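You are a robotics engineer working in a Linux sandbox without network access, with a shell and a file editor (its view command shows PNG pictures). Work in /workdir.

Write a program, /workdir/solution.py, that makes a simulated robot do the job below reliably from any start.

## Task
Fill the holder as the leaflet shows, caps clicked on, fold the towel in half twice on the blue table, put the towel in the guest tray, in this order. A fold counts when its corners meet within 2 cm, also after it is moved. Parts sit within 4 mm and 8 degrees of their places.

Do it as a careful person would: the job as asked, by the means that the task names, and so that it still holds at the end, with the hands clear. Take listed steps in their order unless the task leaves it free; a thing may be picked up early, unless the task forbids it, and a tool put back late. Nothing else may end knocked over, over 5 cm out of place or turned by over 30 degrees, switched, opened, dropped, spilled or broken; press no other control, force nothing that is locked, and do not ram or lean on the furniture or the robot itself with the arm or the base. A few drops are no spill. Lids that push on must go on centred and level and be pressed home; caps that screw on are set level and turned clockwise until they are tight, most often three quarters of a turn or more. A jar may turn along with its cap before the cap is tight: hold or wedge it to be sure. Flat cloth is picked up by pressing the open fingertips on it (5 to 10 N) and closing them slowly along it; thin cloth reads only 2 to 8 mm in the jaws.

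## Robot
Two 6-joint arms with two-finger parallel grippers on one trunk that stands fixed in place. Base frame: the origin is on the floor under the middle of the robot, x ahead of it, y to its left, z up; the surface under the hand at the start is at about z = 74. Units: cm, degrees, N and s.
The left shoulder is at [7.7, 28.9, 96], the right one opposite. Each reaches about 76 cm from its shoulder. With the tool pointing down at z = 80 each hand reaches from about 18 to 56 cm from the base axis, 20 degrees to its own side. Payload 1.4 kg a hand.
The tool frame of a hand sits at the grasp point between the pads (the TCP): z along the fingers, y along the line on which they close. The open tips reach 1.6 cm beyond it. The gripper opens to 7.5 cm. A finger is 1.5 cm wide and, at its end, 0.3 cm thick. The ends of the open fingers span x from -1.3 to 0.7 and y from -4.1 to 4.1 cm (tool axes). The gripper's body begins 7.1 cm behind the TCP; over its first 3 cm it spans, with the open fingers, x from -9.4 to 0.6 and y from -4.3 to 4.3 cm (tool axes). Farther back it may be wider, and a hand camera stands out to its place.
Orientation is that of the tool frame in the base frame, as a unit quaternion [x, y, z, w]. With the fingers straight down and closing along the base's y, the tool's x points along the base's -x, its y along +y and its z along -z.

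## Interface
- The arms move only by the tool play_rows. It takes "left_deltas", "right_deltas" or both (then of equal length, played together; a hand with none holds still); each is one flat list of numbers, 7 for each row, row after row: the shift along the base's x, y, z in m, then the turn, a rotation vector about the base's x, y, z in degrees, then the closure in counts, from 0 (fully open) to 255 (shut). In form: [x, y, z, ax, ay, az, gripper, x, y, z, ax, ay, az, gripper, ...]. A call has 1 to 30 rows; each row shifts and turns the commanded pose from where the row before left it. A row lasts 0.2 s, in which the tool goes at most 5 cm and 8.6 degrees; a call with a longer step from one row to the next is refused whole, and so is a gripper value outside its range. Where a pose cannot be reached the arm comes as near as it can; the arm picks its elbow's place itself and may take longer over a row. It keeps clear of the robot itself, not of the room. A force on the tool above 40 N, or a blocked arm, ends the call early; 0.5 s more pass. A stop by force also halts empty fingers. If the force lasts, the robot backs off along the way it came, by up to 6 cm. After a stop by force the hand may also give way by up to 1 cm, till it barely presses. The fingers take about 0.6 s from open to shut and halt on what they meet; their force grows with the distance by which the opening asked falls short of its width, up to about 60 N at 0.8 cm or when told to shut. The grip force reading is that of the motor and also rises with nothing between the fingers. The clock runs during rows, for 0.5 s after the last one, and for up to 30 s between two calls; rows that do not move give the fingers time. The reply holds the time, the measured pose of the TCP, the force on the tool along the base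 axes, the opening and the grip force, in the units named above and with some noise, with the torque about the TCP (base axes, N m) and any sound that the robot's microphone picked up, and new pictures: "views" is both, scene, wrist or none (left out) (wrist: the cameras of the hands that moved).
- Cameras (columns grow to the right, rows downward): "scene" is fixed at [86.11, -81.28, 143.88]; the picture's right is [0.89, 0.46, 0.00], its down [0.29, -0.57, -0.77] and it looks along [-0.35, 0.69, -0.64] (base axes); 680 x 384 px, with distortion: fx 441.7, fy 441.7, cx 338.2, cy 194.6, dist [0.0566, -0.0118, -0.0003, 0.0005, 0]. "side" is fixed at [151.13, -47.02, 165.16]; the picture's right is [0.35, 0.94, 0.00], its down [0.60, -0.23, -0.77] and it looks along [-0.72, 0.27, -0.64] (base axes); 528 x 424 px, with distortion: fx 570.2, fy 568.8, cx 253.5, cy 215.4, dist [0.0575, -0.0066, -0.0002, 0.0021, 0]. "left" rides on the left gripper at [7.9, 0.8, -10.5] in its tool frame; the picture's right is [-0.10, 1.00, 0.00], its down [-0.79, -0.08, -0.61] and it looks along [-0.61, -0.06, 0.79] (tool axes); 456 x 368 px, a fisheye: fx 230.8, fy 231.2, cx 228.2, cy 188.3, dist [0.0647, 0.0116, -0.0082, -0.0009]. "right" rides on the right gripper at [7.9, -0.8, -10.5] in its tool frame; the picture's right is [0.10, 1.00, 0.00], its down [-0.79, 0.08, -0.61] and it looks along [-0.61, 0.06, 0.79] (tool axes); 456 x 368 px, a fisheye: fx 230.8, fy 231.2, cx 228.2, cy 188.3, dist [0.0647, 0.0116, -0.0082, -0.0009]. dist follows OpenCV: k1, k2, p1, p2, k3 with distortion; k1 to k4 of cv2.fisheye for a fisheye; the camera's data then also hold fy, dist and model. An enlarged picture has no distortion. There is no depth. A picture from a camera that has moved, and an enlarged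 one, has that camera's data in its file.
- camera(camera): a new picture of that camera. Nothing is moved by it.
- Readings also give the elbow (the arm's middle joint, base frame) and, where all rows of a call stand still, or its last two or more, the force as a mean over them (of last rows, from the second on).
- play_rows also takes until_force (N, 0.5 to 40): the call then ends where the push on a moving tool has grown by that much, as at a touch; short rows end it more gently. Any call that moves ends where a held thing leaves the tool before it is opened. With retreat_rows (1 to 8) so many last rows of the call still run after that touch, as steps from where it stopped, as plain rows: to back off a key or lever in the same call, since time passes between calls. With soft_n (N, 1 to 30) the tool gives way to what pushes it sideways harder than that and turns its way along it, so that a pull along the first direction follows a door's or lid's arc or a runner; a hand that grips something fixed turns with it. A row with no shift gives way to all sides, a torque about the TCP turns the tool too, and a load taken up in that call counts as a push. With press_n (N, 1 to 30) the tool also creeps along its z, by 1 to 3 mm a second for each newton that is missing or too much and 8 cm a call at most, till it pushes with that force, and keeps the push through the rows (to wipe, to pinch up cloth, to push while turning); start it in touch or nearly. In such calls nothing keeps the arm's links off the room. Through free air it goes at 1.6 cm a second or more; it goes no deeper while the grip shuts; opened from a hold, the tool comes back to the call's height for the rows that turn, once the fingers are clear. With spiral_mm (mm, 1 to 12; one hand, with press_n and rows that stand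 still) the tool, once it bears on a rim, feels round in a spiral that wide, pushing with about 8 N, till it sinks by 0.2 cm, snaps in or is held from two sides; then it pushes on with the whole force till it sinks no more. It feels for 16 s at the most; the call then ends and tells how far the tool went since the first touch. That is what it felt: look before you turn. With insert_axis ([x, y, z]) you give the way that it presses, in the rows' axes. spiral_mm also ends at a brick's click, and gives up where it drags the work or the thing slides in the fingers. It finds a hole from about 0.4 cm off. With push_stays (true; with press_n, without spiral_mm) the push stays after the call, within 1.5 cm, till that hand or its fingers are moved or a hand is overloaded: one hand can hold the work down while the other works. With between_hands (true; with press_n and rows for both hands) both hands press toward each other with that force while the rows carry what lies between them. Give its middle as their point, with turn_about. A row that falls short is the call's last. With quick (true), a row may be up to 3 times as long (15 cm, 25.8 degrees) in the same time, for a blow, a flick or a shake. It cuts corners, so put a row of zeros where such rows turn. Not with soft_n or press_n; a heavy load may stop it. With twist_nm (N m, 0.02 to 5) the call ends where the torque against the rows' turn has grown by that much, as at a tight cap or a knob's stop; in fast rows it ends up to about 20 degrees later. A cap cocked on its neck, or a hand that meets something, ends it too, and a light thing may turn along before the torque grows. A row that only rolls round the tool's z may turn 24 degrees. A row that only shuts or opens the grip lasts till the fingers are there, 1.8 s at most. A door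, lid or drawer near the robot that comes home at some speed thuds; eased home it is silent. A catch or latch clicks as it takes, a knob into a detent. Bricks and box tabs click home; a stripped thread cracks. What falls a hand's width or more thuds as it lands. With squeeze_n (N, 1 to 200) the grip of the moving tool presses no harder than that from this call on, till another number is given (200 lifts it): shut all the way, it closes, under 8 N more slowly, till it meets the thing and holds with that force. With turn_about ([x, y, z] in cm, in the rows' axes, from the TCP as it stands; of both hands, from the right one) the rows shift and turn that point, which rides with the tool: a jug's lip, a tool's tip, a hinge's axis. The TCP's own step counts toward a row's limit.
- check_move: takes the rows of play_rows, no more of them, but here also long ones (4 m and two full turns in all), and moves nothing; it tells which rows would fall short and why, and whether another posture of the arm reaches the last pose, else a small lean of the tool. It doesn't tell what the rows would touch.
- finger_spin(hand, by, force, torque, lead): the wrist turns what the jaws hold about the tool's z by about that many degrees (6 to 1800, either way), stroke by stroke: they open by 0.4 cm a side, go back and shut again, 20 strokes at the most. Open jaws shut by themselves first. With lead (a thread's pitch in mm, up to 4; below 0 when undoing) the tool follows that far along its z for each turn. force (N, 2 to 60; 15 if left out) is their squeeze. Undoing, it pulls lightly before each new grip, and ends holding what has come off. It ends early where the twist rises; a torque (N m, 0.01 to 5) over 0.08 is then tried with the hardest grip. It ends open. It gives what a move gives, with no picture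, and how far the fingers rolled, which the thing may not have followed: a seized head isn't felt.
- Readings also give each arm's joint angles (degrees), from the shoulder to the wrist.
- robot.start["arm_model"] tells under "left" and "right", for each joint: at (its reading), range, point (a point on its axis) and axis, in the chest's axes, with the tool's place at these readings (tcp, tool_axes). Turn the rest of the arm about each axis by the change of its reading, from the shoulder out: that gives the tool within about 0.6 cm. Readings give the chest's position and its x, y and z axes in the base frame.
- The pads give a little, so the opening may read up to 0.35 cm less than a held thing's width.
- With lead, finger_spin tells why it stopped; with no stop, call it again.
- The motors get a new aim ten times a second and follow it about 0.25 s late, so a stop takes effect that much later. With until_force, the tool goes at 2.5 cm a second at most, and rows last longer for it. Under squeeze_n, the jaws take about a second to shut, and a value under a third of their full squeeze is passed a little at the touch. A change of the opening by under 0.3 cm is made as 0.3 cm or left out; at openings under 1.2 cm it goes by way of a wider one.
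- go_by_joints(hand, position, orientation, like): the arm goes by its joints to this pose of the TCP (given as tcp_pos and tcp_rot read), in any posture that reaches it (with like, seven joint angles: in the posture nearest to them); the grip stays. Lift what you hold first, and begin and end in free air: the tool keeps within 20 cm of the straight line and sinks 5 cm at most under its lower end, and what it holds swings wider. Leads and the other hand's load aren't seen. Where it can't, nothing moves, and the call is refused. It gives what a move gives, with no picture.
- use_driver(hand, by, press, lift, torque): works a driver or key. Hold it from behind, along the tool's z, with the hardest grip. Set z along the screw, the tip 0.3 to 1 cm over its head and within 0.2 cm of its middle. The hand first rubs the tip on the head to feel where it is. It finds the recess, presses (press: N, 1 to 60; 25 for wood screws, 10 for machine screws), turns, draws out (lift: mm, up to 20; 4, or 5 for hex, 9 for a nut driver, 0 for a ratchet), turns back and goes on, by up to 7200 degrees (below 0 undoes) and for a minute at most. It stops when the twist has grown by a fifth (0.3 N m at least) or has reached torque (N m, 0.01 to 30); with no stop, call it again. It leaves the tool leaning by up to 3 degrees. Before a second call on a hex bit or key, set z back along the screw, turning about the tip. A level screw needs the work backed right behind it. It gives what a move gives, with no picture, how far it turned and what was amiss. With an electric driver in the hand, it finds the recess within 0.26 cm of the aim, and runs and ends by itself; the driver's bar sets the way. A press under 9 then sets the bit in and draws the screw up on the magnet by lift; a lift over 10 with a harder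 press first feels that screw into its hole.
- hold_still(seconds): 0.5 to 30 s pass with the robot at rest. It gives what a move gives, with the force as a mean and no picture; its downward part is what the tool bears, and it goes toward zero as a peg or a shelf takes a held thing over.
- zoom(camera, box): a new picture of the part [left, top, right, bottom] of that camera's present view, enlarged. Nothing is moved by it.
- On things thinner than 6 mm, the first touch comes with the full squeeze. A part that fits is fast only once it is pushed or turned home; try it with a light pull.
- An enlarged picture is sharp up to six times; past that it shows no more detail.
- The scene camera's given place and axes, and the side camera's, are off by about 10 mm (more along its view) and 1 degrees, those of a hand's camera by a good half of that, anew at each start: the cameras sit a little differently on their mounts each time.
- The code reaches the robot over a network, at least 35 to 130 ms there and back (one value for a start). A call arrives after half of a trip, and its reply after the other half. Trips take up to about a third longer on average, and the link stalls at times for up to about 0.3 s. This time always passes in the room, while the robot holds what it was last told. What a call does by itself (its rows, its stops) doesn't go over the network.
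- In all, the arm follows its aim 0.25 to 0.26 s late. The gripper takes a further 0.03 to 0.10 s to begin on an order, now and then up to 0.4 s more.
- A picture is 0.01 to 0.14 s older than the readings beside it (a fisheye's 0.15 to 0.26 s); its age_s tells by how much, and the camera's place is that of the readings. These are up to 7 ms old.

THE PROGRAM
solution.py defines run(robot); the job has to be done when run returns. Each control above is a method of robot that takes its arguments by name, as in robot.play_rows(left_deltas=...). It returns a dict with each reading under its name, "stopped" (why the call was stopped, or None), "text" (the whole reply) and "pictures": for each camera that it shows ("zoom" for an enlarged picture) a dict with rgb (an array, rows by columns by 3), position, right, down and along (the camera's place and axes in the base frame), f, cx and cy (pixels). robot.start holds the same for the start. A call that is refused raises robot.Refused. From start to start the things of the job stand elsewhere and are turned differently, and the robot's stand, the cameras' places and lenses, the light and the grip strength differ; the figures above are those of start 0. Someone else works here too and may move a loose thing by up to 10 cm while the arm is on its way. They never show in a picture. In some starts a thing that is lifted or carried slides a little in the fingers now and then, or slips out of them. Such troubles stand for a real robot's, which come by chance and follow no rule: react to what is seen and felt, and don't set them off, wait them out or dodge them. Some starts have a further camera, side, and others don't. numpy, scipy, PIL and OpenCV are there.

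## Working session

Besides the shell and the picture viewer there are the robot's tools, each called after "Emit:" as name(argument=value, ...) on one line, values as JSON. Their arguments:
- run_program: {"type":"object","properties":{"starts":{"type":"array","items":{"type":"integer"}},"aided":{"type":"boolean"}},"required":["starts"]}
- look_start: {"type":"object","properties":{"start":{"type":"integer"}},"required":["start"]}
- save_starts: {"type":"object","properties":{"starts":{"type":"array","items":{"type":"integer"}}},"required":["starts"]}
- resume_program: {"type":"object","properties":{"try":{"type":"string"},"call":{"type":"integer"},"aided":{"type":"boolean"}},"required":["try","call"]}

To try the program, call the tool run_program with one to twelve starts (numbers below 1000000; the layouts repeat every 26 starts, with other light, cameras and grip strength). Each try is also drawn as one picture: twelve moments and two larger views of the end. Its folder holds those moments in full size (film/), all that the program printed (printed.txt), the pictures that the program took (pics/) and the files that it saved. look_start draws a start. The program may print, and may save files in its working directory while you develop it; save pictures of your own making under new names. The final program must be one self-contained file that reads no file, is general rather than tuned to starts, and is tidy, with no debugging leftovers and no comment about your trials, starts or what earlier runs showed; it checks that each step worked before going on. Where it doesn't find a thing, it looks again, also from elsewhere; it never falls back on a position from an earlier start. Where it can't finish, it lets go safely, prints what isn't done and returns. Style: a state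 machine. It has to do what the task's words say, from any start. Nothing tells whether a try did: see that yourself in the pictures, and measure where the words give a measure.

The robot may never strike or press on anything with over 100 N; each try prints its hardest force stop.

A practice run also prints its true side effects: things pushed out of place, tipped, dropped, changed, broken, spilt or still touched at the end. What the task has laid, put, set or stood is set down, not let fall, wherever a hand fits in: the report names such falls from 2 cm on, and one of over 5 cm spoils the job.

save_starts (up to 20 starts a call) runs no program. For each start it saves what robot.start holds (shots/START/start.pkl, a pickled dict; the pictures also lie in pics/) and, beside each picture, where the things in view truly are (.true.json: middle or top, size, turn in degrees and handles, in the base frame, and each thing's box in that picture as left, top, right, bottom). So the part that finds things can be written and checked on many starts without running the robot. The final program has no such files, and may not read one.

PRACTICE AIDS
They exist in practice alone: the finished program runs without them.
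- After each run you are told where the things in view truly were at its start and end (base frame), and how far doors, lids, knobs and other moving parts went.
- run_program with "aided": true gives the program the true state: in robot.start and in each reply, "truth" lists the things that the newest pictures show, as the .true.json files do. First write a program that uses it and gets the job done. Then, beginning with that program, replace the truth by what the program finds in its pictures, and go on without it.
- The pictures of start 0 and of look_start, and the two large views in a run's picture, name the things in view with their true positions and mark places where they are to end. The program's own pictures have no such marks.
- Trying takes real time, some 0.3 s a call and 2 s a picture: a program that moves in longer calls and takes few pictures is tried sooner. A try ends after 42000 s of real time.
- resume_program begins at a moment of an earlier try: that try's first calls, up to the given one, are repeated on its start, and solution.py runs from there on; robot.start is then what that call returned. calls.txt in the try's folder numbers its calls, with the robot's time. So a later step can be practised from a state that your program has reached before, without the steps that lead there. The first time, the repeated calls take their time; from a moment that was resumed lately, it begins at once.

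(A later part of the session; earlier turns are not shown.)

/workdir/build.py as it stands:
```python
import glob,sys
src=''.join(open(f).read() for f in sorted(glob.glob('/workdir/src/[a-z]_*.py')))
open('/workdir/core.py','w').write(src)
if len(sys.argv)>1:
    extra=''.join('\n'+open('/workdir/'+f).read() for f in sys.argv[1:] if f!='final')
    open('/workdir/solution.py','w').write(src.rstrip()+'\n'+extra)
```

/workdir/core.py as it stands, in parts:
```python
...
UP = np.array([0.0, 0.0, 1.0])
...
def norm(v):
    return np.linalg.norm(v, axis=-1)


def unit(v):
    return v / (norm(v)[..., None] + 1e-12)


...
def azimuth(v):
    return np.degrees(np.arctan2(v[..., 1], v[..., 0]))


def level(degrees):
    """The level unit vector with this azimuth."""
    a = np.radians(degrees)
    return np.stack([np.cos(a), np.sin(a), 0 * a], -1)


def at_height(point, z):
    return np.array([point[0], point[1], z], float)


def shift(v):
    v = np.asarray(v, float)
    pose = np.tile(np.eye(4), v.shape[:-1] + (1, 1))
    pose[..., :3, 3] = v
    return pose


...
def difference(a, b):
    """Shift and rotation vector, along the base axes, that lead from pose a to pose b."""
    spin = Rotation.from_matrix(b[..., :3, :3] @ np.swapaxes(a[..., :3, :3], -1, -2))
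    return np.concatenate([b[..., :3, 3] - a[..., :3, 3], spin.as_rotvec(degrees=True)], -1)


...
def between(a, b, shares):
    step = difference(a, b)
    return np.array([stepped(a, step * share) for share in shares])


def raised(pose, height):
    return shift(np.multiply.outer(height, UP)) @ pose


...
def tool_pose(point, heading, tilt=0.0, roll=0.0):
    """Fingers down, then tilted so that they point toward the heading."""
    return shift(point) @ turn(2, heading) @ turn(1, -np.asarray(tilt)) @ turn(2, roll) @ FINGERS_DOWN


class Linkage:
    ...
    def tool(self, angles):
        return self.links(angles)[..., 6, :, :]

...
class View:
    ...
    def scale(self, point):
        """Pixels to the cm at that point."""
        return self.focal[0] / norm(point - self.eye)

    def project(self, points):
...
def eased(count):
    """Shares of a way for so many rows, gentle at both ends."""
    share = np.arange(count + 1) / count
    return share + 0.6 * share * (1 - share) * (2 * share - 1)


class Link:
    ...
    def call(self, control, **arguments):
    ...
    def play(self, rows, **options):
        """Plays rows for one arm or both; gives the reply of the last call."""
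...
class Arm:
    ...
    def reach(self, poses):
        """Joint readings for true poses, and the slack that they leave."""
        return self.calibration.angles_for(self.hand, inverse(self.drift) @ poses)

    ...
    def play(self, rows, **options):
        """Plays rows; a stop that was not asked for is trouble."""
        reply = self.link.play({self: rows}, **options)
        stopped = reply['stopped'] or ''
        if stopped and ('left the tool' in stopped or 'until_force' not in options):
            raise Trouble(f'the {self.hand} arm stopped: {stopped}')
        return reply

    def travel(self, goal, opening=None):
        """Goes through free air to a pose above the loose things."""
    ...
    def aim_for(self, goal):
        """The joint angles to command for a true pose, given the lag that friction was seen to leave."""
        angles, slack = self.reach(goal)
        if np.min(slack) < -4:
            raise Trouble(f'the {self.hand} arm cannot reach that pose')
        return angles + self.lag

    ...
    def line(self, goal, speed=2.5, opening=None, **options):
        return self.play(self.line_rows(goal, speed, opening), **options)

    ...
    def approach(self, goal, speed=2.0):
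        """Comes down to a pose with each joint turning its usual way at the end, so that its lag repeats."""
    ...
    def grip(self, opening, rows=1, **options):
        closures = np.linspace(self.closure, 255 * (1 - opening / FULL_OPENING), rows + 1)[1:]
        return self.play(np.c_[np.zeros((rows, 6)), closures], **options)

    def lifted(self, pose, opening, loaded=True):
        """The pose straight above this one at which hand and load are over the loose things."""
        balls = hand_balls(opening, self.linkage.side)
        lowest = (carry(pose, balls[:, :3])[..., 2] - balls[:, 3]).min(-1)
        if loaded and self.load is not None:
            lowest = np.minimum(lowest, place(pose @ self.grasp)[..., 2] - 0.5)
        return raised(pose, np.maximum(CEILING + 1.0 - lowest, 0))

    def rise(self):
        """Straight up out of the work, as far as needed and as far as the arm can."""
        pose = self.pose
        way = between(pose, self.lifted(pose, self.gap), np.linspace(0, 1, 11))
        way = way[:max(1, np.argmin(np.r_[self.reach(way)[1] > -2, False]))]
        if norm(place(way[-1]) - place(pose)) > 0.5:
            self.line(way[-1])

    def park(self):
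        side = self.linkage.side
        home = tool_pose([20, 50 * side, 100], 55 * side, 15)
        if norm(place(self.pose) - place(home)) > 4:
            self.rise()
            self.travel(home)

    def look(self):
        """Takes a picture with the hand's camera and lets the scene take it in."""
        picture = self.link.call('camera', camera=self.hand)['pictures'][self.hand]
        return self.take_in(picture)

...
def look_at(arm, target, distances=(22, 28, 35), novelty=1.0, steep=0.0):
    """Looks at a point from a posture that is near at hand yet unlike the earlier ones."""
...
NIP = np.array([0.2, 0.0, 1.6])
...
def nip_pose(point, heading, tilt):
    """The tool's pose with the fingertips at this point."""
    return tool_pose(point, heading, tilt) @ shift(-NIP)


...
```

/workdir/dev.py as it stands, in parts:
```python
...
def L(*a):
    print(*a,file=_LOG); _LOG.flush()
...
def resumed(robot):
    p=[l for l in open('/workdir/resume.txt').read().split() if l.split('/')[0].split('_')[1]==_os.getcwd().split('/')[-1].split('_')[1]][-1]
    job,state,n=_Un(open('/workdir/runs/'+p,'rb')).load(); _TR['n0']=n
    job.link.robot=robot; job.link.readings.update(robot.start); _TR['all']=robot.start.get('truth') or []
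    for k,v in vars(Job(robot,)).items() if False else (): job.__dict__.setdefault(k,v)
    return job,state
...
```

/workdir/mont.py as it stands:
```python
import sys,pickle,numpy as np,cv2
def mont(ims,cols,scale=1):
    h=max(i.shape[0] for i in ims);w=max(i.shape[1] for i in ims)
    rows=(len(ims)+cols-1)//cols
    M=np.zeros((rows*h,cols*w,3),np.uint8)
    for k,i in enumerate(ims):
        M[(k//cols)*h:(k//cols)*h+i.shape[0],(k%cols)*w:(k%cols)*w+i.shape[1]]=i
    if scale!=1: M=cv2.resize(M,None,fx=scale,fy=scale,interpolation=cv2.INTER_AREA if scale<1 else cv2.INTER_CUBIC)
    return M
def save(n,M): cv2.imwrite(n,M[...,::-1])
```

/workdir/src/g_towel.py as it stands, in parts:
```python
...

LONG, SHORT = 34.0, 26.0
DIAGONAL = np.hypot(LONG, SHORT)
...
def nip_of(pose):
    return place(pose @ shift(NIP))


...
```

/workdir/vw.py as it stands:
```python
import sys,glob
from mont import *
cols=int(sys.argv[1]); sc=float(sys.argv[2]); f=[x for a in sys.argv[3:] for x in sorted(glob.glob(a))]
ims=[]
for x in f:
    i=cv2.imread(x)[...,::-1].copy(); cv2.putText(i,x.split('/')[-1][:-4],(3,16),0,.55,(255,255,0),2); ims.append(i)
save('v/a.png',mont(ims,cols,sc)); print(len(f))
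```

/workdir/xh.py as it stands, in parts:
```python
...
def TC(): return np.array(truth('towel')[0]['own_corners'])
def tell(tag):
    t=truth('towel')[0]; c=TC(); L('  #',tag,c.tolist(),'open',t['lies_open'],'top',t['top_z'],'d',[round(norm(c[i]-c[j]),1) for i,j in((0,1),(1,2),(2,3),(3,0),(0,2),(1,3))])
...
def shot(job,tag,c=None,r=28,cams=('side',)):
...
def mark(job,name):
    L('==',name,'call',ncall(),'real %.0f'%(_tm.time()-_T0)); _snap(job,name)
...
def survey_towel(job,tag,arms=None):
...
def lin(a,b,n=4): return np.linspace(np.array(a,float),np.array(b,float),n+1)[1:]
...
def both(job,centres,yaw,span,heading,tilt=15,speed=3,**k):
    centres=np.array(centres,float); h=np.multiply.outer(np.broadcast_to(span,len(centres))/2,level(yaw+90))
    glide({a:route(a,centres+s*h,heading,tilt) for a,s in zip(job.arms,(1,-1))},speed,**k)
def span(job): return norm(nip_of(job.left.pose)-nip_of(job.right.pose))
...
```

```bash
cd /workdir && ls runs/030_start29/ runs/030_start29/my; cat runs/030_start29/solution.py 2>/dev/null | tail -40; grep path runs/030_start29/log.txt | cut -c1-420; python vw.py 4 1 'runs/030_start29/my/*left.png' 'runs/030_start29/my/*right.png'
```

```text
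runs/030_start29/:
calls.pkl
calls.txt
film
film.png
fp_c.pkl
log.txt
m_c.png
my
o00_hang_si.png
o01_half_si.png
o02_near_si.png
o03_down_si.png
o04_free_si.png
pics
printed.txt
snap
solution.py
start.pkl

runs/030_start29/my:
319_side.png
320_zoom.png
322_zoom.png
324_zoom.png
325_left.png
326_right.png
328_zoom.png
332_zoom.png
337_left.png
340_right.png
        if v: views.append(v)
    f=Footprint(job.scene,views,c); dump((job.scene,views,TC()),'fp_%s.pkl'%tag); tell(tag+' area %.0f'%f.area)
    cv2.imwrite('m_%s.png'%tag,(f.mask*255).astype(np.uint8)[::-1,::-1])
    return f
def lin(a,b,n=4): return np.linspace(np.array(a,float),np.array(b,float),n+1)[1:]
def hang_lay(job,arm,start,end):
    p=nip_of(arm.pose); top=at_height(start,TABLE_Z+45)
    glide({arm:route(arm,np.r_[lin(p,at_height(p,TABLE_Z+45),5),lin(at_height(p,TABLE_Z+45),top,2)])},4)
    shot(job,'hang',top-20*UP)
    glide({arm:route(arm,lin(top,at_height(end,TABLE_Z+1.5),6))},3)
    arm.grip(3); arm.rise(); shot(job,'laid')
def inward(f,tip,d=2.8):
    tip=at_height(tip,CLOTH_Z); return tip+d*unit(f.points[norm(f.points-tip)<5].mean(0)-tip)
def both(job,centres,yaw,span,heading,tilt=15,speed=3,**k):
    centres=np.array(centres,float); h=np.multiply.outer(np.broadcast_to(span,len(centres))/2,level(yaw+90))
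    glide({a:route(a,centres+s*h,heading,tilt) for a,s in zip(job.arms,(1,-1))},speed,**k)
def span(job): return norm(nip_of(job.left.pose)-nip_of(job.right.pose))
def opn(job,o=3,rows=2,arms=None):
    job.link.play({a:np.c_[np.zeros((rows,6)),np.linspace(a.closure,255*(1-o/7.5),rows+1)[1:]] for a in arms or job.arms})

def main(robot):
    job,state=resumed(robot); sc=job.scene; Lf,Rt=job.arms
    c=TC(); e=unit(c[0]-c[1])*(1,1,0); n=np.cross(e,UP)
    Lf.rise()
    for arm,p in((Rt,c[1]+2.2*e+2*n),(Lf,c[0]-2.2*e+2*n)):
        L('held',pinch(arm,p,route(arm,[p],0,10)[0,3:]))
    mark(job,'held')
    a,b=nip_of(Lf.pose),nip_of(Rt.pose); m=(a+b)/2; s=norm(a-b)-3.0; x0=30; y=6
    both(job,np.r_[lin(m,(x0+6,y,101),4),[(x0,y,101)]],0,s,0)
    shot(job,'hang',(x0,y,88))
    d=np.array([0.01,.5,1,2,3.5,6,10,14.5]); 
    both(job,np.c_[x0+d+6*(1-np.exp(-d/2)),y+0*d,99-d],0,s,0)
    shot(job,'half',(x0+12,y,78))
    c=TC(); hem=(c[2]+c[3])/2; m=(nip_of(Lf.pose)+nip_of(Rt.pose))/2
    both(job,[(m[0]-3,y,84),(hem[0]+6,y,80.5),(hem[0]+3.5,y,77.5)],0,s,0)
    shot(job,'near',(x0+12,y,76)); Lf.look(); Rt.look()
    c=TC(); hem=(c[2]+c[3])/2; yaw=azimuth(c[3]-c[2])-90
    both(job,[at_height(hem+2*level(yaw),76.3),at_height(hem+2*level(yaw),74.6)],yaw,s,0,speed=1)
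    shot(job,'down',(x0+12,y,76)); opn(job,3.5,5); Lf.rise(); Rt.rise(); shot(job,'free')
    survey_towel(job,'c'); mark(job,'fold1')
    path right [[31.9, -9.2, 74.4, 0.0, 7.5, 1.0]]
    path left [[31.2, 25.3, 74.6, 0.0, 0.0, 1.2]]
    path left [[32.8, 22.7, 80.8, 0.0, 15.0, 0.8], [33.8, 22.2, 87.5, 0.0, 15.0, 0.8], [34.9, 21.7, 94.3, 0.0, 15.0, 0.8], [36.0, 21.2, 101.0, 0.0, 15.0, 0.8], [30.0, 21.2, 101.0, 0.0, 15.0, 0.9]]
    path right [[32.8, -7.7, 80.8, 0.0, 15.0, 0.8], [33.8, -8.2, 87.5, 0.0, 15.0, 0.8], [34.9, -8.7, 94.3, 0.0, 15.0, 0.8], [36.0, -9.2, 101.0, 0.0, 22.5, 1.1], [30.0, -9.2, 101.0, 0.0, 15.0, 1.1]]
    path left [[30.0, 21.2, 99.0, 0.0, 15.0, 0.8], [31.8, 21.2, 98.5, 0.0, 15.0, 0.8], [33.4, 21.2, 98.0, 0.0, 15.0, 0.8], [35.8, 21.2, 97.0, 0.0, 15.0, 0.8], [38.5, 21.2, 95.5, 0.0, 15.0, 0.8], [41.7, 21.2, 93.0, 0.0, 15.0, 0.8], [46.0, 21.2, 89.0, 0.0, 15.0, 0.8], [50.5, 21.2, 84.5, 0.0, 15.0, 0.8]]
    path right [[30.0, -9.2, 99.0, 0.0, 15.0, 0.8], [31.8, -9.2, 98.5, 0.0, 15.0, 0.8], [33.4, -9.2, 98.0, 0.0, 15.0, 0.8], [35.8, -9.2, 97.0, 0.0, 15.0, 0.8], [38.5, -9.2, 95.5, 0.0, 15.0, 0.8], [41.7, -9.2, 93.0, 0.0, 15.0, 0.8], [46.0, -9.2, 89.0, 0.0, 15.0, 0.8], [50.5, -9.2, 84.5, 0.0, 15.0, 1.0]]
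    path left [[46.9, 21.2, 84.0, 0.0, 15.0, 0.8], [47.9, 21.2, 80.5, 0.0, 15.0, 0.8], [45.4, 21.2, 77.5, 0.0, 15.0, 0.8]]
    path right [[46.9, -9.2, 84.0, 0.0, 15.0, 0.8], [47.9, -9.2, 80.5, 0.0, 15.0, 0.8], [45.4, -9.2, 77.5, 0.0, 15.0, 0.8]]
    path left [[43.8, 22.0, 76.3, 0.0, 15.0, 0.8], [43.8, 22.0, 74.6, 0.0, 15.0, 0.8]]
    path right [[44.0, -8.3, 76.3, 0.0, 15.0, 0.8], [44.0, -8.3, 74.6, 0.0, 15.0, 0.8]]
4
```

View /workdir/v/a.png

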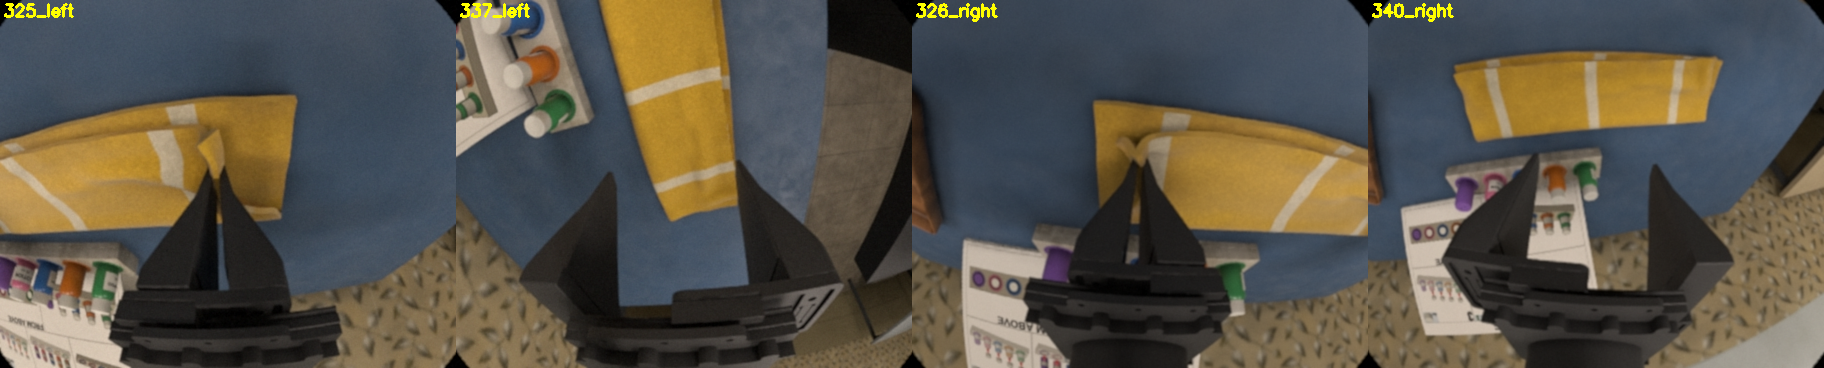

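```bash
cd /workdir && python vw.py 4 0.9 'runs/030_start29/o0[0-4]*' 'runs/035_start29/o0*' && cp v/a.png v/b.png
```

```text
7
```

View /workdir/v/b.png

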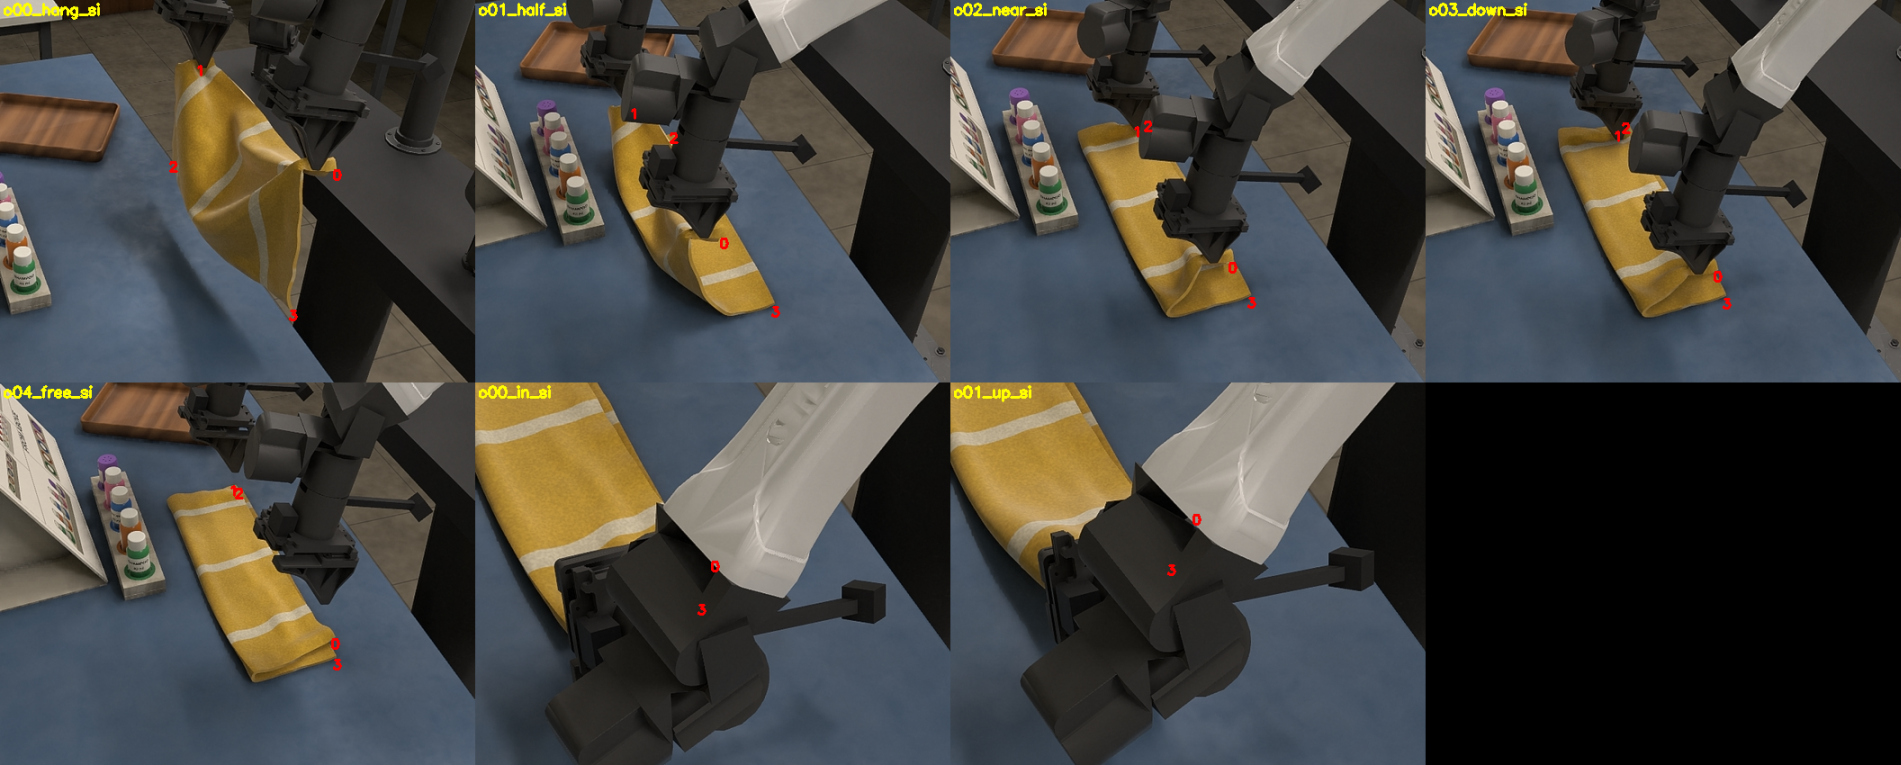

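```bash
cd /workdir && for r in 029 030 031 032 033 034 035; do echo $r $(stat -c %y runs/${r}_*/start.pkl runs/${r}_*/calls.pkl | cut -c12-19); done; cat resume.txt; ls runs/029_start29/snap runs/030_start29/snap; sed -n 1,12p runs/030_start29/log.txt | cut -c1-200
```

```text
029 01:45:11 01:48:53
030 01:59:10 02:01:55
031 02:09:31 02:10:17
032 02:10:49 02:11:23
033 02:13:26 02:14:35
034 02:15:11 02:15:40
035 02:16:10 02:17:03
030_start29/snap/340.pkl
runs/029_start29/snap:
282.pkl
305.pkl

runs/030_start29/snap:
317.pkl
340.pkl
    path right [[31.9, -9.2, 74.4, 0.0, 7.5, 1.0]]
306 t515 pinch>travel>pass_through 7  r [31.75 -8.66 85.72] F[ 1.2  0.7 -1. ] gap 3.51/0.0 
307 t517 main>pinch>approach 8  r [31.69 -8.71 78.03] F[-0.3 -0.5  0.3] gap 3.51/0.1 
      approach [-0.07 -0.05  0.23  0.11 -0.1  -0.56]
308 t519 main>pinch>line 4  r [31.76 -8.64 76.17] F[ 0.  -0.4  0.7] gap 3.51/0.0 
309 t520 main>pinch>grip 3 {'press_n': 6, 'insert_axis': [0, 0, -1], 'squeeze_n': 200} r [31.79 -8.63 75.99] F[-0.7 -0.3  4.3] gap 3.51/0.1 
310 t523 _run_code>main>pinch 8 {'press_n': 6, 'insert_axis': [0, 0, -1]} r [32.01 -8.21 75.96] F[-1.2 -0.1  6.3] gap 0.39/41.0 
311 t524 _run_code>main>pinch 2  r [32.01 -8.21 75.96] F[0.3 0.4 6. ] gap 0.39/40.6 
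held True
    path left [[31.2, 25.3, 74.6, 0.0, 0.0, 1.2]]
312 t526 pinch>travel>pass_through 10  l [31.43 25.31 85.59] F[-1.2  0.4  0.8] gap 3.51/0.0 
313 t528 main>pinch>approach 8  l [31.51 25.36 77.5 ] F[ 0.3 -0.6 -0.4] gap 3.51/0.0 
```

```bash
cd /workdir && cat > x1.py <<'E'
def main(robot):
    job,state=resumed(robot); sc=job.scene; Lf,Rt=job.arms
    a,b=nip_of(Lf.pose),nip_of(Rt.pose); m=(a+b)/2; S=34.5; s=S-2.3; x0=31; y=5
    both(job,np.r_[lin(m,(x0+6,y,101),4),[(x0,y,101)]],0,s,0,tilt=7)
    L('span',span(job)); shot(job,'hang',(x0,y,88))
    d=np.array([0.01,.5,1,2,3.5,6,10,14.5]); 
    both(job,np.c_[x0+d+4*(1-np.exp(-d/2)),y+0*d,98.5-d],0,s,0,tilt=7)
    shot(job,'half',(x0+12,y,78))
    c=TC(); hem=(c[2]+c[3])/2; m=(nip_of(Lf.pose)+nip_of(Rt.pose))/2
    both(job,[(hem[0]+8,y,81.5),(hem[0]+4.5,y,78)],0,s,0,tilt=7)
    shot(job,'near',(x0+12,y,76)); Lf.look(); Rt.look()
    c=TC(); hem=(c[2]+c[3])/2; yaw=azimuth(c[3]-c[2])-90
    both(job,[at_height(hem+2.0*level(yaw),76.3),at_height(hem+2.0*level(yaw),74.7)],yaw,s,yaw,tilt=7,speed=1)
    shot(job,'down',(x0+12,y,76)); mark(job,'down')
    P=dict(press_n=4,insert_axis=[0,0,-1]); e=level(yaw+90)
    job.link.play({a:np.c_[np.zeros((2,6)),[255,255]] for a in job.arms},**P)
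    job.link.play({a:np.c_[np.tile(np.r_[k*e*1.3/6/100,0,0,0],(6,1)),np.linspace(255,255*(1-3.5/7.5),7)[1:]] for a,k in zip(job.arms,(1,-1))},**P)
    shot(job,'open',(x0+12,y,76))
    Lf.rise(); Rt.rise(); shot(job,'free')
    survey_towel(job,'c'); mark(job,'fold1')
E
sed -i 's/^LONG, SHORT = 34.0, 26.0/LONG, SHORT = 39.5, 26.0/' src/g_towel.py; echo 030_start29/snap/317.pkl > resume.txt; python build.py dev.py xh.py x1.py
```

```text
(no output)
```

Emit:
resume_program(try="030_start29", call=317, aided=true)

```text
start 29: the program ran to its end; ended at 573 s after 25 calls; force stops 0; side effects: none; picture: runs/036_start29/film.png
truly, at the start (base frame, cm): mini shampoo bottle middle [51.7, 18.0, 77.6], turned 176.0 degrees; mini hair oil bottle middle [76.4, 18.5, 77.6], turned 27.0 degrees; mini body wash bottle middle [32.2, 11.8, 77.6], turned 161.0 degrees; mini lotion bottle middle [62.8, 14.0, 77.6], turned -108.0 degrees; talc shaker middle [52.3, 7.5, 77.3], turned 70.0 degrees; bottle cap middle [45.7, 26.6, 74.8], turned -64.0 degrees; bottle cap middle [54.1, 23.5, 74.8], turned 90.0 degrees; bottle cap middle [52.6, 38.8, 74.8], turned -158.0 degrees; bottle cap middle [46.7, 10.9, 74.8], turned 67.0 degrees; towel middle [46.9, -14.5, 76.3], its own corners [[43.2, -5.2, 74.3], [43.0, -18.4, 74.3], [44.2, -27.9, 74.3], [49.9, -3.7, 74.3]], 26% lying open; blue table top [64.0, -7.0, 74.0], turned -90.0 degrees; tray top [48.1, -42.3, 74.5], turned -119.0 degrees; guest tray middle [48.1, -42.3, 75.4], turned -119.0 degrees; bottle holder middle [62.5, -7.0, 75.2], turned -90.0 degrees
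truly, at the end (base frame, cm): mini shampoo bottle middle [62.5, 4.3, 78.4], turned 166.0 degrees; mini hair oil bottle middle [62.4, -1.3, 78.4], turned 36.0 degrees; mini body wash bottle middle [62.6, -7.1, 78.4], turned 132.0 degrees; mini lotion bottle middle [62.6, -12.6, 78.4], turned -145.0 degrees; talc shaker middle [62.6, -18.2, 78.1], turned 58.0 degrees; bottle cap middle [62.6, -7.1, 81.9], turned -93.0 degrees; bottle cap middle [62.4, -1.3, 81.9], turned 69.0 degrees; bottle cap middle [62.5, 4.3, 81.9], turned 166.0 degrees; bottle cap middle [62.6, -12.6, 81.9], turned 39.0 degrees; towel middle [46.3, 5.6, 74.6], its own corners [[40.1, 24.1, 75.4], [40.1, -14.0, 75.0], [38.5, -13.2, 74.4], [40.8, 25.3, 74.5]], 51% lying open; blue table top [64.0, -7.0, 74.0], turned -90.0 degrees; tray top [48.1, -42.3, 74.5], turned -119.0 degrees; bottle holder middle [62.5, -7.0, 75.2], turned -90.0 degrees; leaflet middle [78.0, -17.2, 87.3], turned -87.0 degrees
```

```bash
cd /workdir && ./lg 036 200; python vw.py 3 0.9 'runs/036_start29/o0*'
```

```text
318 t539 both>glide 16  l [ 30.63  21.18 102.17] F[ 1.2  0.1 -0.5] gap 0.39/60.3 r [ 31.14 -10.77 101.78] F[0.3 1.  0.3] gap 0.39/41.0 
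span 32.723792361593844
  # hang [[28.2, 21.9, 99.9], [30.7, -12.9, 99.0], [32.7, -13.7, 81.1], [34.3, 25.5, 82.5]] open 0.31 top 102.2 d [34.9, 18.0, 39.3, 18.8, 40.5, 41.9]
321 t543 both>glide 12  l [49.11 21.41 85.34] F[-2.   0.4  0.4] gap 0.39/59.8 r [ 48.9  -10.79  84.66] F[-1.8 -1.2  0.1] gap 0.39/40.4 
  # half [[46.4, 21.8, 83.5], [48.3, -12.8, 82.0], [40.5, -14.0, 74.6], [40.9, 25.7, 74.6]] open 0.52 top 85.2 d [34.7, 10.8, 39.7, 11.2, 37.4, 39.9]
323 t544 both>glide 4  l [45.06 21.42 78.93] F[ 2.  -0.9 -0.4] gap 0.39/60.0 r [ 44.94 -11.14  78.18] F[ 1.1  1.1 -0.5] gap 0.39/41.0 
  # near [[42.3, 22.0, 77.1], [44.0, -13.2, 75.6], [40.5, -14.0, 74.6], [41.0, 25.7, 74.6]] open 0.52 top 78.7 d [35.3, 3.7, 39.7, 4.7, 36.1, 39.0]
327 t547 both>glide 7  l [43.01 22.08 76.32] F[-0.7 -0.6  1.8] gap 0.39/59.4 r [ 42.58 -10.17  76.22] F[ 0.2 -0.4  5.7] gap 0.39/41.1 
  # down [[40.3, 22.6, 74.7], [41.8, -12.3, 74.8], [39.0, -12.9, 74.7], [41.0, 25.7, 74.4]] open 0.5 top 76.2 d [34.9, 2.9, 38.7, 3.2, 35.5, 38.0]
== down call 328 real 117
329 t548 _run_module_as_main 2 P4 l [43.01 22.08 76.28] F[-0.2  0.2  2.1] gap 0.39/59.8 r [ 42.58 -10.17  76.23] F[-0.4 -0.9  5. ] gap 0.39/40.6 
330 t550 _run_module_as_main 6 P4 l [43.13 23.03 76.18] F[-0.4 -1.4  4.8] gap 3.51/0.4 r [ 42.7  -10.74  76.19] F[0.2 0.8 5.3] gap 3.45/0.1 
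  # open [[40.6, 22.6, 74.9], [41.6, -13.6, 74.6], [39.0, -13.1, 74.4], [41.0, 25.0, 74.4]] open 0.5 top 76.0 d [36.2, 2.7, 38.2, 2.5, 35.7, 38.6]
  # free [[40.1, 24.1, 75.4], [40.1, -14.0, 75.0], [38.5, -13.2, 74.4], [40.8, 25.3, 74.5]] open 0.51 top 75.7 d [38.1, 1.9, 38.6, 1.7, 37.3, 39.3]
  # c area 522 [[40.1, 24.1, 75.4], [40.1, -14.0, 75.0], [38.5, -13.2, 74.4], [40.8, 25.3, 74.5]] open 0.51 top 75.7 d [38.1, 1.9, 38.6, 1.7, 37.3, 39.3]
== fold1 call 342 real 162
6
```

View /workdir/v/a.png

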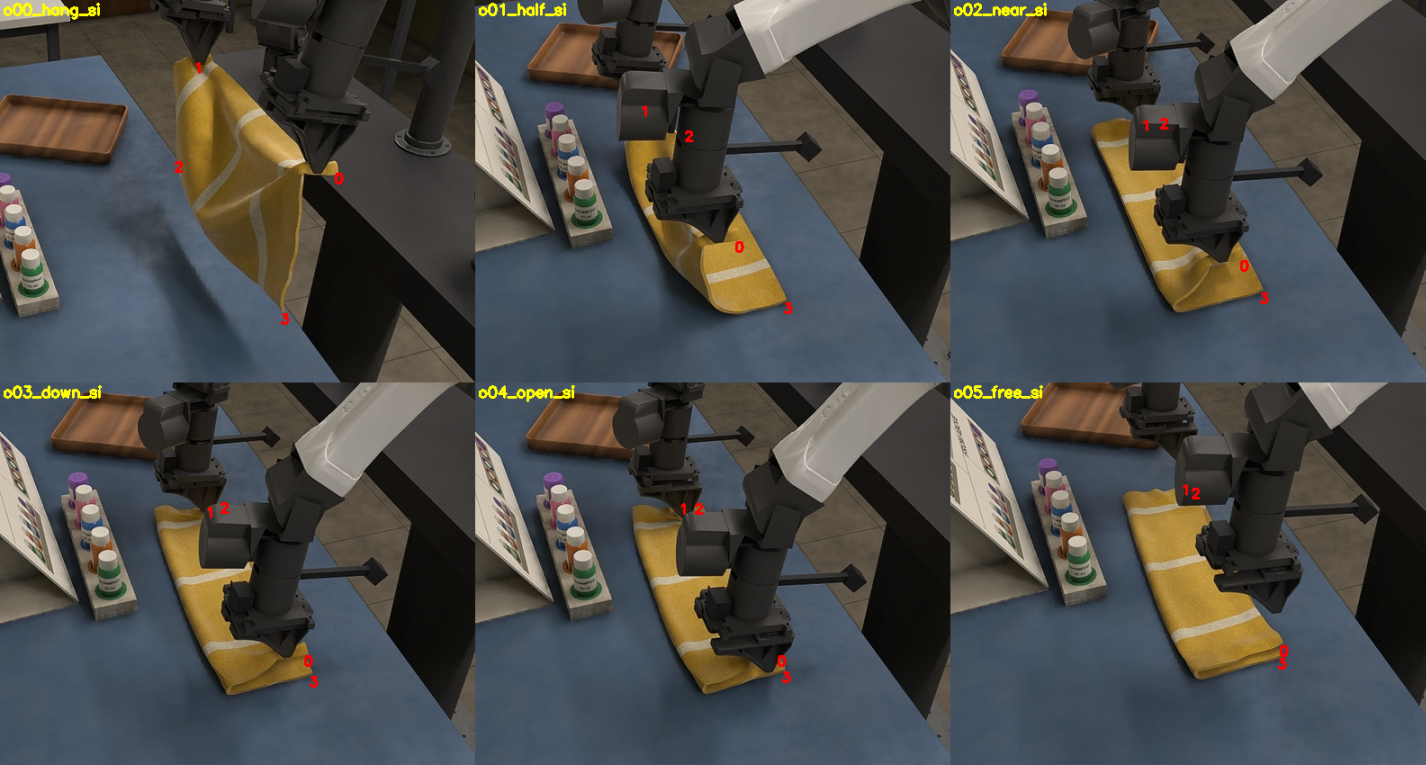

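```bash
cd /workdir && cat >> xh.py <<'E'
def zoomin(job,arm,c,r):
    v=arm.look(); px=v.project(c); s=r*v.scale(c); box=np.clip(np.r_[px-s,px+s],0,np.r_[v.size,v.size])
    job.link.call('zoom',camera=arm.hand,box=[int(b) for b in box])
def slide(arm,p,d,stance,press=2):
    pose=nip_pose(at_height(p,74.8),*stance)
    arm.travel(arm.lifted(pose,0),0); arm.approach(raised(pose,1.5)); arm.line(raised(pose,0.0),0.7)
    P=dict(press_n=press,insert_axis=[0,0,-1]); a=nip_of(arm.pose)
    arm.grip(0,2,**P); n=int(norm(d)/0.3)+1
    arm.play(np.c_[np.tile(np.r_[d[:2]/n/100,0,0,0,0],(n,1)),np.full(n,255)],**P); L('slid',nip_of(arm.pose)-a,d); arm.rise()
E
cat > x1.py <<'E'
def main(robot):
    job,state=resumed(robot); sc=job.scene; Lf,Rt=job.arms
    for arm,(t,b),k in((Rt,(1,2),1),(Lf,(0,3),-1)):
        arm.other.park()
        c=TC(); e=unit((c[3]-c[2])*(1,1,0)); n=np.cross(e,UP)
        p=c[t]+2.5*n+2.5*k*e; pose=nip_pose(at_height(p,74.8),azimuth(n),5)
        arm.travel(arm.lifted(pose,0),0); zoomin(job,arm,c[t]+2*k*e+n,6)
        slide(arm,p,(c[b]-c[t])*(1,1,0),(azimuth(n),5)); zoomin(job,arm,c[t]+2*k*e+n,6); tell('slid')
    mark(job,'neat')
E
echo 036_start29/snap/342.pkl > resume.txt; python build.py dev.py xh.py x1.py
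```

```text
(no output)
```

Emit:
resume_program(try="036_start29", call=342, aided=true)

```text
start 29: the program ran to its end; ended at 602 s after 24 calls; force stops 0; side effects: none; picture: runs/037_start29/film.png
truly, at the start (base frame, cm): mini shampoo bottle middle [51.7, 18.0, 77.6], turned 176.0 degrees; mini hair oil bottle middle [76.4, 18.5, 77.6], turned 27.0 degrees; mini body wash bottle middle [32.2, 11.8, 77.6], turned 161.0 degrees; mini lotion bottle middle [62.8, 14.0, 77.6], turned -108.0 degrees; talc shaker middle [52.3, 7.5, 77.3], turned 70.0 degrees; bottle cap middle [45.7, 26.6, 74.8], turned -64.0 degrees; bottle cap middle [54.1, 23.5, 74.8], turned 90.0 degrees; bottle cap middle [52.6, 38.8, 74.8], turned -158.0 degrees; bottle cap middle [46.7, 10.9, 74.8], turned 67.0 degrees; towel middle [46.9, -14.5, 76.3], its own corners [[43.2, -5.2, 74.3], [43.0, -18.4, 74.3], [44.2, -27.9, 74.3], [49.9, -3.7, 74.3]], 26% lying open; blue table top [64.0, -7.0, 74.0], turned -90.0 degrees; tray top [48.1, -42.3, 74.5], turned -119.0 degrees; guest tray middle [48.1, -42.3, 75.4], turned -119.0 degrees; bottle holder middle [62.5, -7.0, 75.2], turned -90.0 degrees
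truly, at the end (base frame, cm): mini shampoo bottle middle [62.5, 4.3, 78.4], turned 166.0 degrees; mini hair oil bottle middle [62.4, -1.3, 78.4], turned 36.0 degrees; mini body wash bottle middle [62.6, -7.1, 78.4], turned 132.0 degrees; mini lotion bottle middle [62.6, -12.6, 78.4], turned -145.0 degrees; talc shaker middle [62.6, -18.2, 78.1], turned 58.0 degrees; bottle cap middle [62.6, -7.1, 81.9], turned -93.0 degrees; bottle cap middle [62.4, -1.3, 81.9], turned 69.0 degrees; bottle cap middle [62.5, 4.3, 81.9], turned 166.0 degrees; bottle cap middle [62.6, -12.6, 81.9], turned 39.0 degrees; towel middle [46.2, 5.8, 74.6], its own corners [[40.7, 24.9, 75.3], [38.7, -13.2, 75.2], [37.5, -12.4, 74.4], [41.4, 26.0, 74.4]], 51% lying open; blue table top [64.0, -7.0, 74.0], turned -90.0 degrees; tray top [48.1, -42.3, 74.5], turned -119.0 degrees; bottle holder middle [62.5, -7.0, 75.2], turned -90.0 degrees; guest tray middle [48.1, -42.3, 75.4], turned -119.0 degrees
```

```bash
cd /workdir && ./lg 037 200; python vw.py 4 1 'runs/037_start29/my/*'
```

```text
348 t579 slide>line 4  r [ 42.81 -11.34  76.74] F[ 0.3 -0.5  1.7] gap 0.0/45.9 
349 t580 slide>grip 2 P2 r [ 42.84 -11.33  76.44] F[-0.4  0.4  0.8] gap 0.0/45.7 
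350 t582 slide 6 P2 r [ 42.04 -10.57  76.25] F[ 1.6 -0.1  4.2] gap 0.0/45.3 
slid [-0.72  0.76 -0.51] [-1.6  0.8 -0. ]
  # slid [[40.1, 24.1, 75.4], [38.7, -13.2, 75.2], [37.5, -12.4, 74.4], [40.8, 25.3, 74.5]] open 0.51 top 75.7 d [37.3, 1.6, 37.8, 1.7, 36.6, 38.6]
361 t597 slide>line 4  l [42.53 21.45 76.7 ] F[0.4 0.3 0.1] gap 0.0/46.2 
362 t598 slide>grip 2 P2 l [42.48 21.46 76.42] F[-0.7 -0.5  1.1] gap 0.0/46.7 
363 t600 slide 5 P2 l [43.02 22.18 76.3 ] F[-1.  -0.5  2.5] gap 0.0/45.9 
slid [ 0.47  0.68 -0.4 ] [ 0.7  1.2 -0. ]
  # slid [[40.7, 24.9, 75.3], [38.7, -13.2, 75.2], [37.5, -12.4, 74.4], [41.4, 26.0, 74.4]] open 0.51 top 75.7 d [38.2, 1.6, 38.6, 1.6, 37.4, 39.3]
== neat call 366 real 137
8
```

View /workdir/v/a.png

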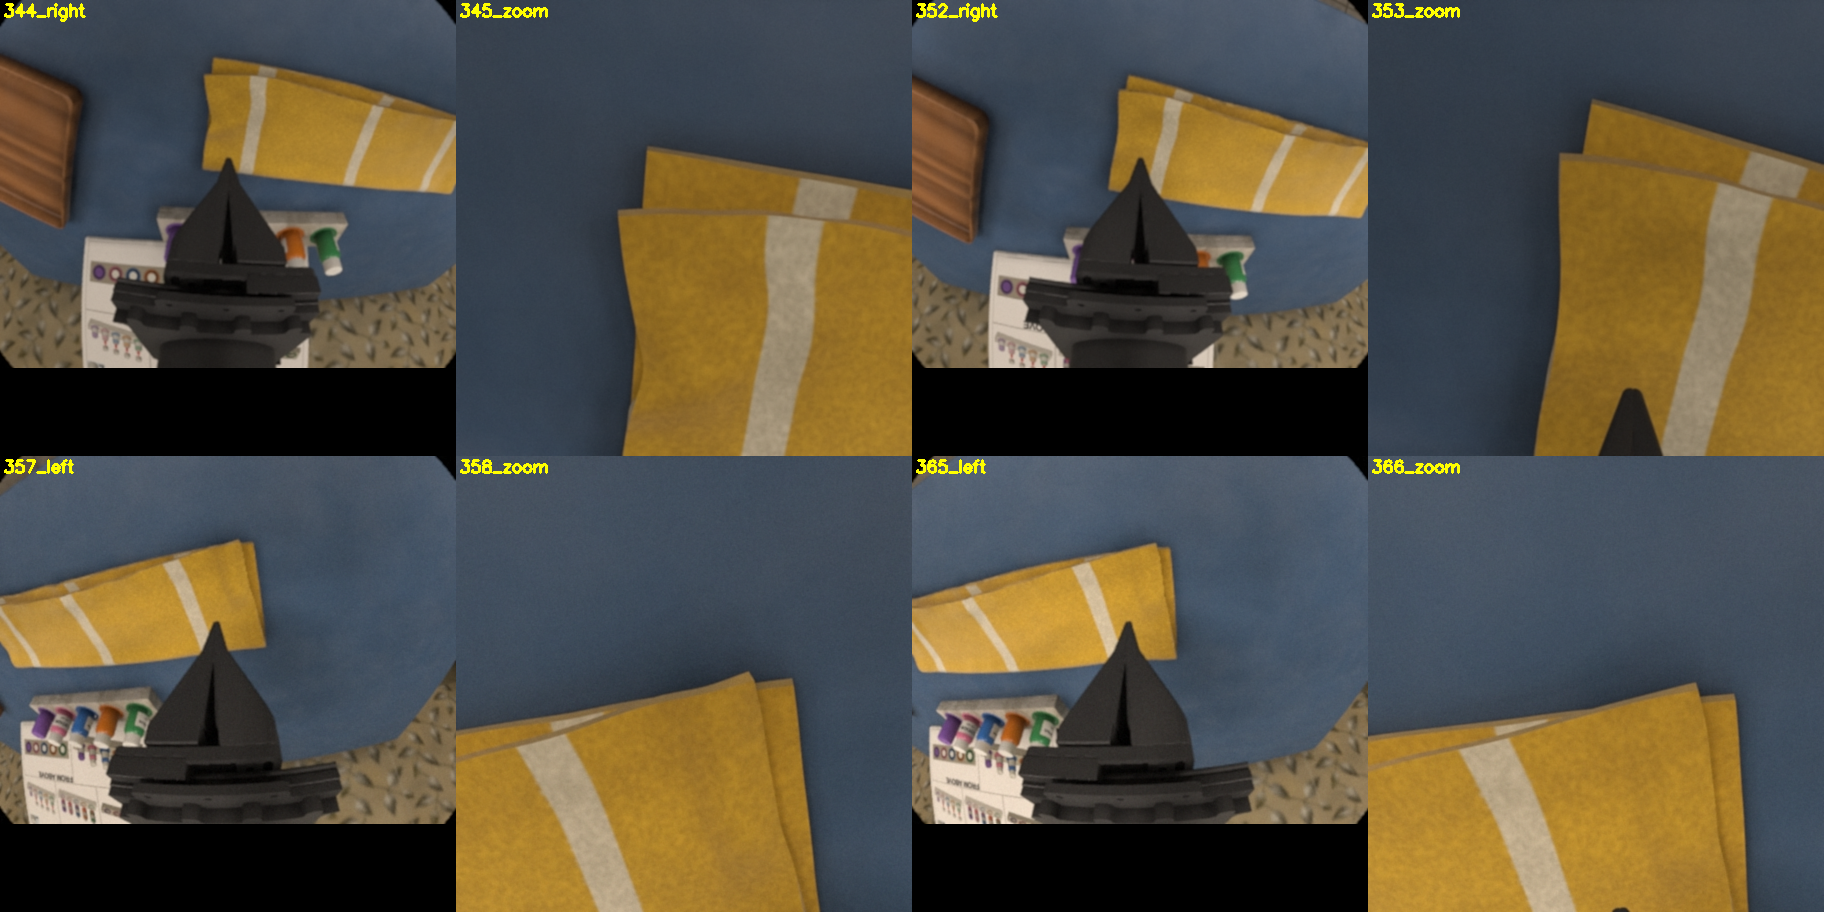

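```bash
cd /workdir && cat >> xh.py <<'E'
def sweep(paths,speed=3.0,**options):
    count=len(next(iter(paths.values()))); ways={}
    for arm,poses in paths.items():
        ways[arm]=np.concatenate([[arm.command],arm.linkage.tool(arm.aim_for(np.array(poses)))])@shift(NIP)
        L('    slack',arm.hand,arm.reach(np.array(poses))[1].round(0))
    steps=np.array([difference(k[:-1],k[1:]) for k in ways.values()])
    time=np.r_[0,np.cumsum(np.maximum(norm(steps[...,:3])/speed,norm(steps[...,3:])/7).max(0)+1e-6)]
    moments=np.interp(eased(int(np.ceil(1.32*time[-1])))*time[-1],time,np.arange(count+1)); legs=np.minimum(moments.astype(int),count-1)
    rows={arm:arm.rows(np.array([between(k[l],k[l+1],[m-l])[0] for l,m in zip(legs,moments)])@shift(-NIP)) for arm,k in ways.items()}
    return next(iter(paths)).link.play(rows,**options)
def jaw(p,way,lean,roll,op):
    """pose with the inner face of the lower fingertip at p (op=0: the nip)"""
    R=tool_pose(np.zeros(3),way,lean,roll); return shift(p)@R@shift(-np.array([0,-np.sign(R[2,1])*op/2,1.6]))
def slip_in(job,arm,edge,way,lean,roll,op,depth,press=0.15):
    d=level(way); e=at_height(edge,74.3-press); P=lambda p,o=op:jaw(p,way,lean,roll,o)
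    arm.travel(arm.lifted(P(e-2*d),op),op); arm.approach(P(e-2*d+1.0*UP)); arm.look()
    arm.line(P(e-1.5*d),0.5); arm.line(P(e+depth*d),0.6); arm.look(); tell('in')
    n=5; poses=np.array([P(e+depth*d+0.35*UP*k/n,op*(1-k/n)) for k in range(1,n+1)])
    rows=arm.rows(np.concatenate([[arm.command],arm.linkage.tool(arm.aim_for(poses))])); rows[:,6]=np.linspace(arm.closure,255,n+1)[1:]
    arm.link.play({arm:rows},squeeze_n=200); arm.link.play({arm:np.c_[np.zeros((2,6)),[255,255]]}); arm.look(); tell('shut')
def slip_out(job,arm,way,lean,roll,op,back):
    p=nip_of(arm.pose); d=level(way)
    arm.line(jaw(p,way,lean,roll,op),0.3,opening=op); tell('open')
    arm.line(jaw(p-back*d+0.3*UP,way,lean,roll,op),0.8); tell('out'); arm.rise()
E
cat > x1.py <<'E'
def main(robot):
    job,state=resumed(robot); sc=job.scene; Lf,Rt=job.arms
    Lf.park(); Rt.rise(); arm=Rt
    c=TC(); e=unit((c[3]-c[2])*(1,1,0)); n=np.cross(e,UP); h=azimuth(n); a=3.0; depth=3.5; lean=68
    roll=[r for r in(90,-90) if tool_pose(np.zeros(3),h,lean,r)[:3,0]@e>0][0]
    slip_in(job,arm,c[2]+a*e,h,lean,roll,4,depth); mark(job,'shut'); shot(job,'shut',c[2]+5*e+4*n,16)
    p=nip_of(arm.pose); q=at_height((c[3]+c[0])/2-a*e+depth*n,76.0)
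    th=np.radians(np.arange(15,181,15.)); w=(1-np.cos(th))/2
    pts=p+np.outer(w,q-p)+np.outer(13*np.sin(th),UP)
    poses=[jaw(x,h,lean+17*np.sin(t),roll*(1-t/np.pi*2),0) for x,t in zip(pts,th)]
    sweep({arm:poses[:6]},2.5); shot(job,'apex',(p+q)/2+5*UP,24); arm.look()
    sweep({arm:poses[6:]},2.5); shot(job,'down',(p+3*q)/4,18); arm.look(); mark(job,'down')
    slip_out(job,arm,h,lean,-roll,1.8,5); shot(job,'free',(p+3*q)/4,18)
    look_at(arm,at_height((p+3*q)/4,75),(25,),0,2); mark(job,'fold2')
E
echo 037_start29/snap/366.pkl > resume.txt; python build.py dev.py xh.py x1.py
```

```text
(no output)
```

Emit:
resume_program(try="037_start29", call=366, aided=true)

```text
start 29: the program ran to its end; ended at 606 s after 2 calls; force stops 0; side effects: none; picture: runs/038_start29/film.png
truly, at the start (base frame, cm): mini shampoo bottle middle [51.7, 18.0, 77.6], turned 176.0 degrees; mini hair oil bottle middle [76.4, 18.5, 77.6], turned 27.0 degrees; mini body wash bottle middle [32.2, 11.8, 77.6], turned 161.0 degrees; mini lotion bottle middle [62.8, 14.0, 77.6], turned -108.0 degrees; talc shaker middle [52.3, 7.5, 77.3], turned 70.0 degrees; bottle cap middle [45.7, 26.6, 74.8], turned -64.0 degrees; bottle cap middle [54.1, 23.5, 74.8], turned 90.0 degrees; bottle cap middle [52.6, 38.8, 74.8], turned -158.0 degrees; bottle cap middle [46.7, 10.9, 74.8], turned 67.0 degrees; towel middle [46.9, -14.5, 76.3], its own corners [[43.2, -5.2, 74.3], [43.0, -18.4, 74.3], [44.2, -27.9, 74.3], [49.9, -3.7, 74.3]], 26% lying open; blue table top [64.0, -7.0, 74.0], turned -90.0 degrees; tray top [48.1, -42.3, 74.5], turned -119.0 degrees; guest tray middle [48.1, -42.3, 75.4], turned -119.0 degrees; bottle holder middle [62.5, -7.0, 75.2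], turned -90.0 degrees
truly, at the end (base frame, cm): mini shampoo bottle middle [62.5, 4.3, 78.4], turned 166.0 degrees; mini hair oil bottle middle [62.4, -1.3, 78.4], turned 36.0 degrees; mini body wash bottle middle [62.6, -7.1, 78.4], turned 132.0 degrees; mini lotion bottle middle [62.6, -12.6, 78.4], turned -145.0 degrees; talc shaker middle [62.6, -18.2, 78.1], turned 58.0 degrees; bottle cap middle [62.6, -7.1, 81.9], turned -93.0 degrees; bottle cap middle [62.4, -1.3, 81.9], turned 69.0 degrees; bottle cap middle [62.5, 4.3, 81.9], turned 166.0 degrees; bottle cap middle [62.6, -12.6, 81.9], turned 39.0 degrees; towel middle [46.2, 5.8, 74.6], its own corners [[40.7, 24.9, 75.3], [38.7, -13.2, 75.2], [37.5, -12.4, 74.4], [41.4, 26.0, 74.4]], 51% lying open; blue table top [64.0, -7.0, 74.0], turned -90.0 degrees; tray top [48.1, -42.3, 74.5], turned -119.0 degrees; guest tray middle [48.1, -42.3, 75.4], turned -119.0 degrees
<run_path>.Trouble: the right arm cannot reach that pose
```

```bash
cd /workdir && ./lg 038 200; python vw.py 4 1 'runs/038_start29/o0*' 'runs/038_start29/my/*right*'
```

```text
Traceback (most recent call last):

Traceback (most recent call last):
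  File "/workdir/vw.py", line 7, in <module>
    save('v/a.png',mont(ims,cols,sc)); print(len(f))
                   ~~~~^^^^^^^^^^^^^
  File "/workdir/mont.py", line 3, in mont
    h=max(i.shape[0] for i in ims);w=max(i.shape[1] for i in ims)
ValueError: max() iterable argument is empty
```

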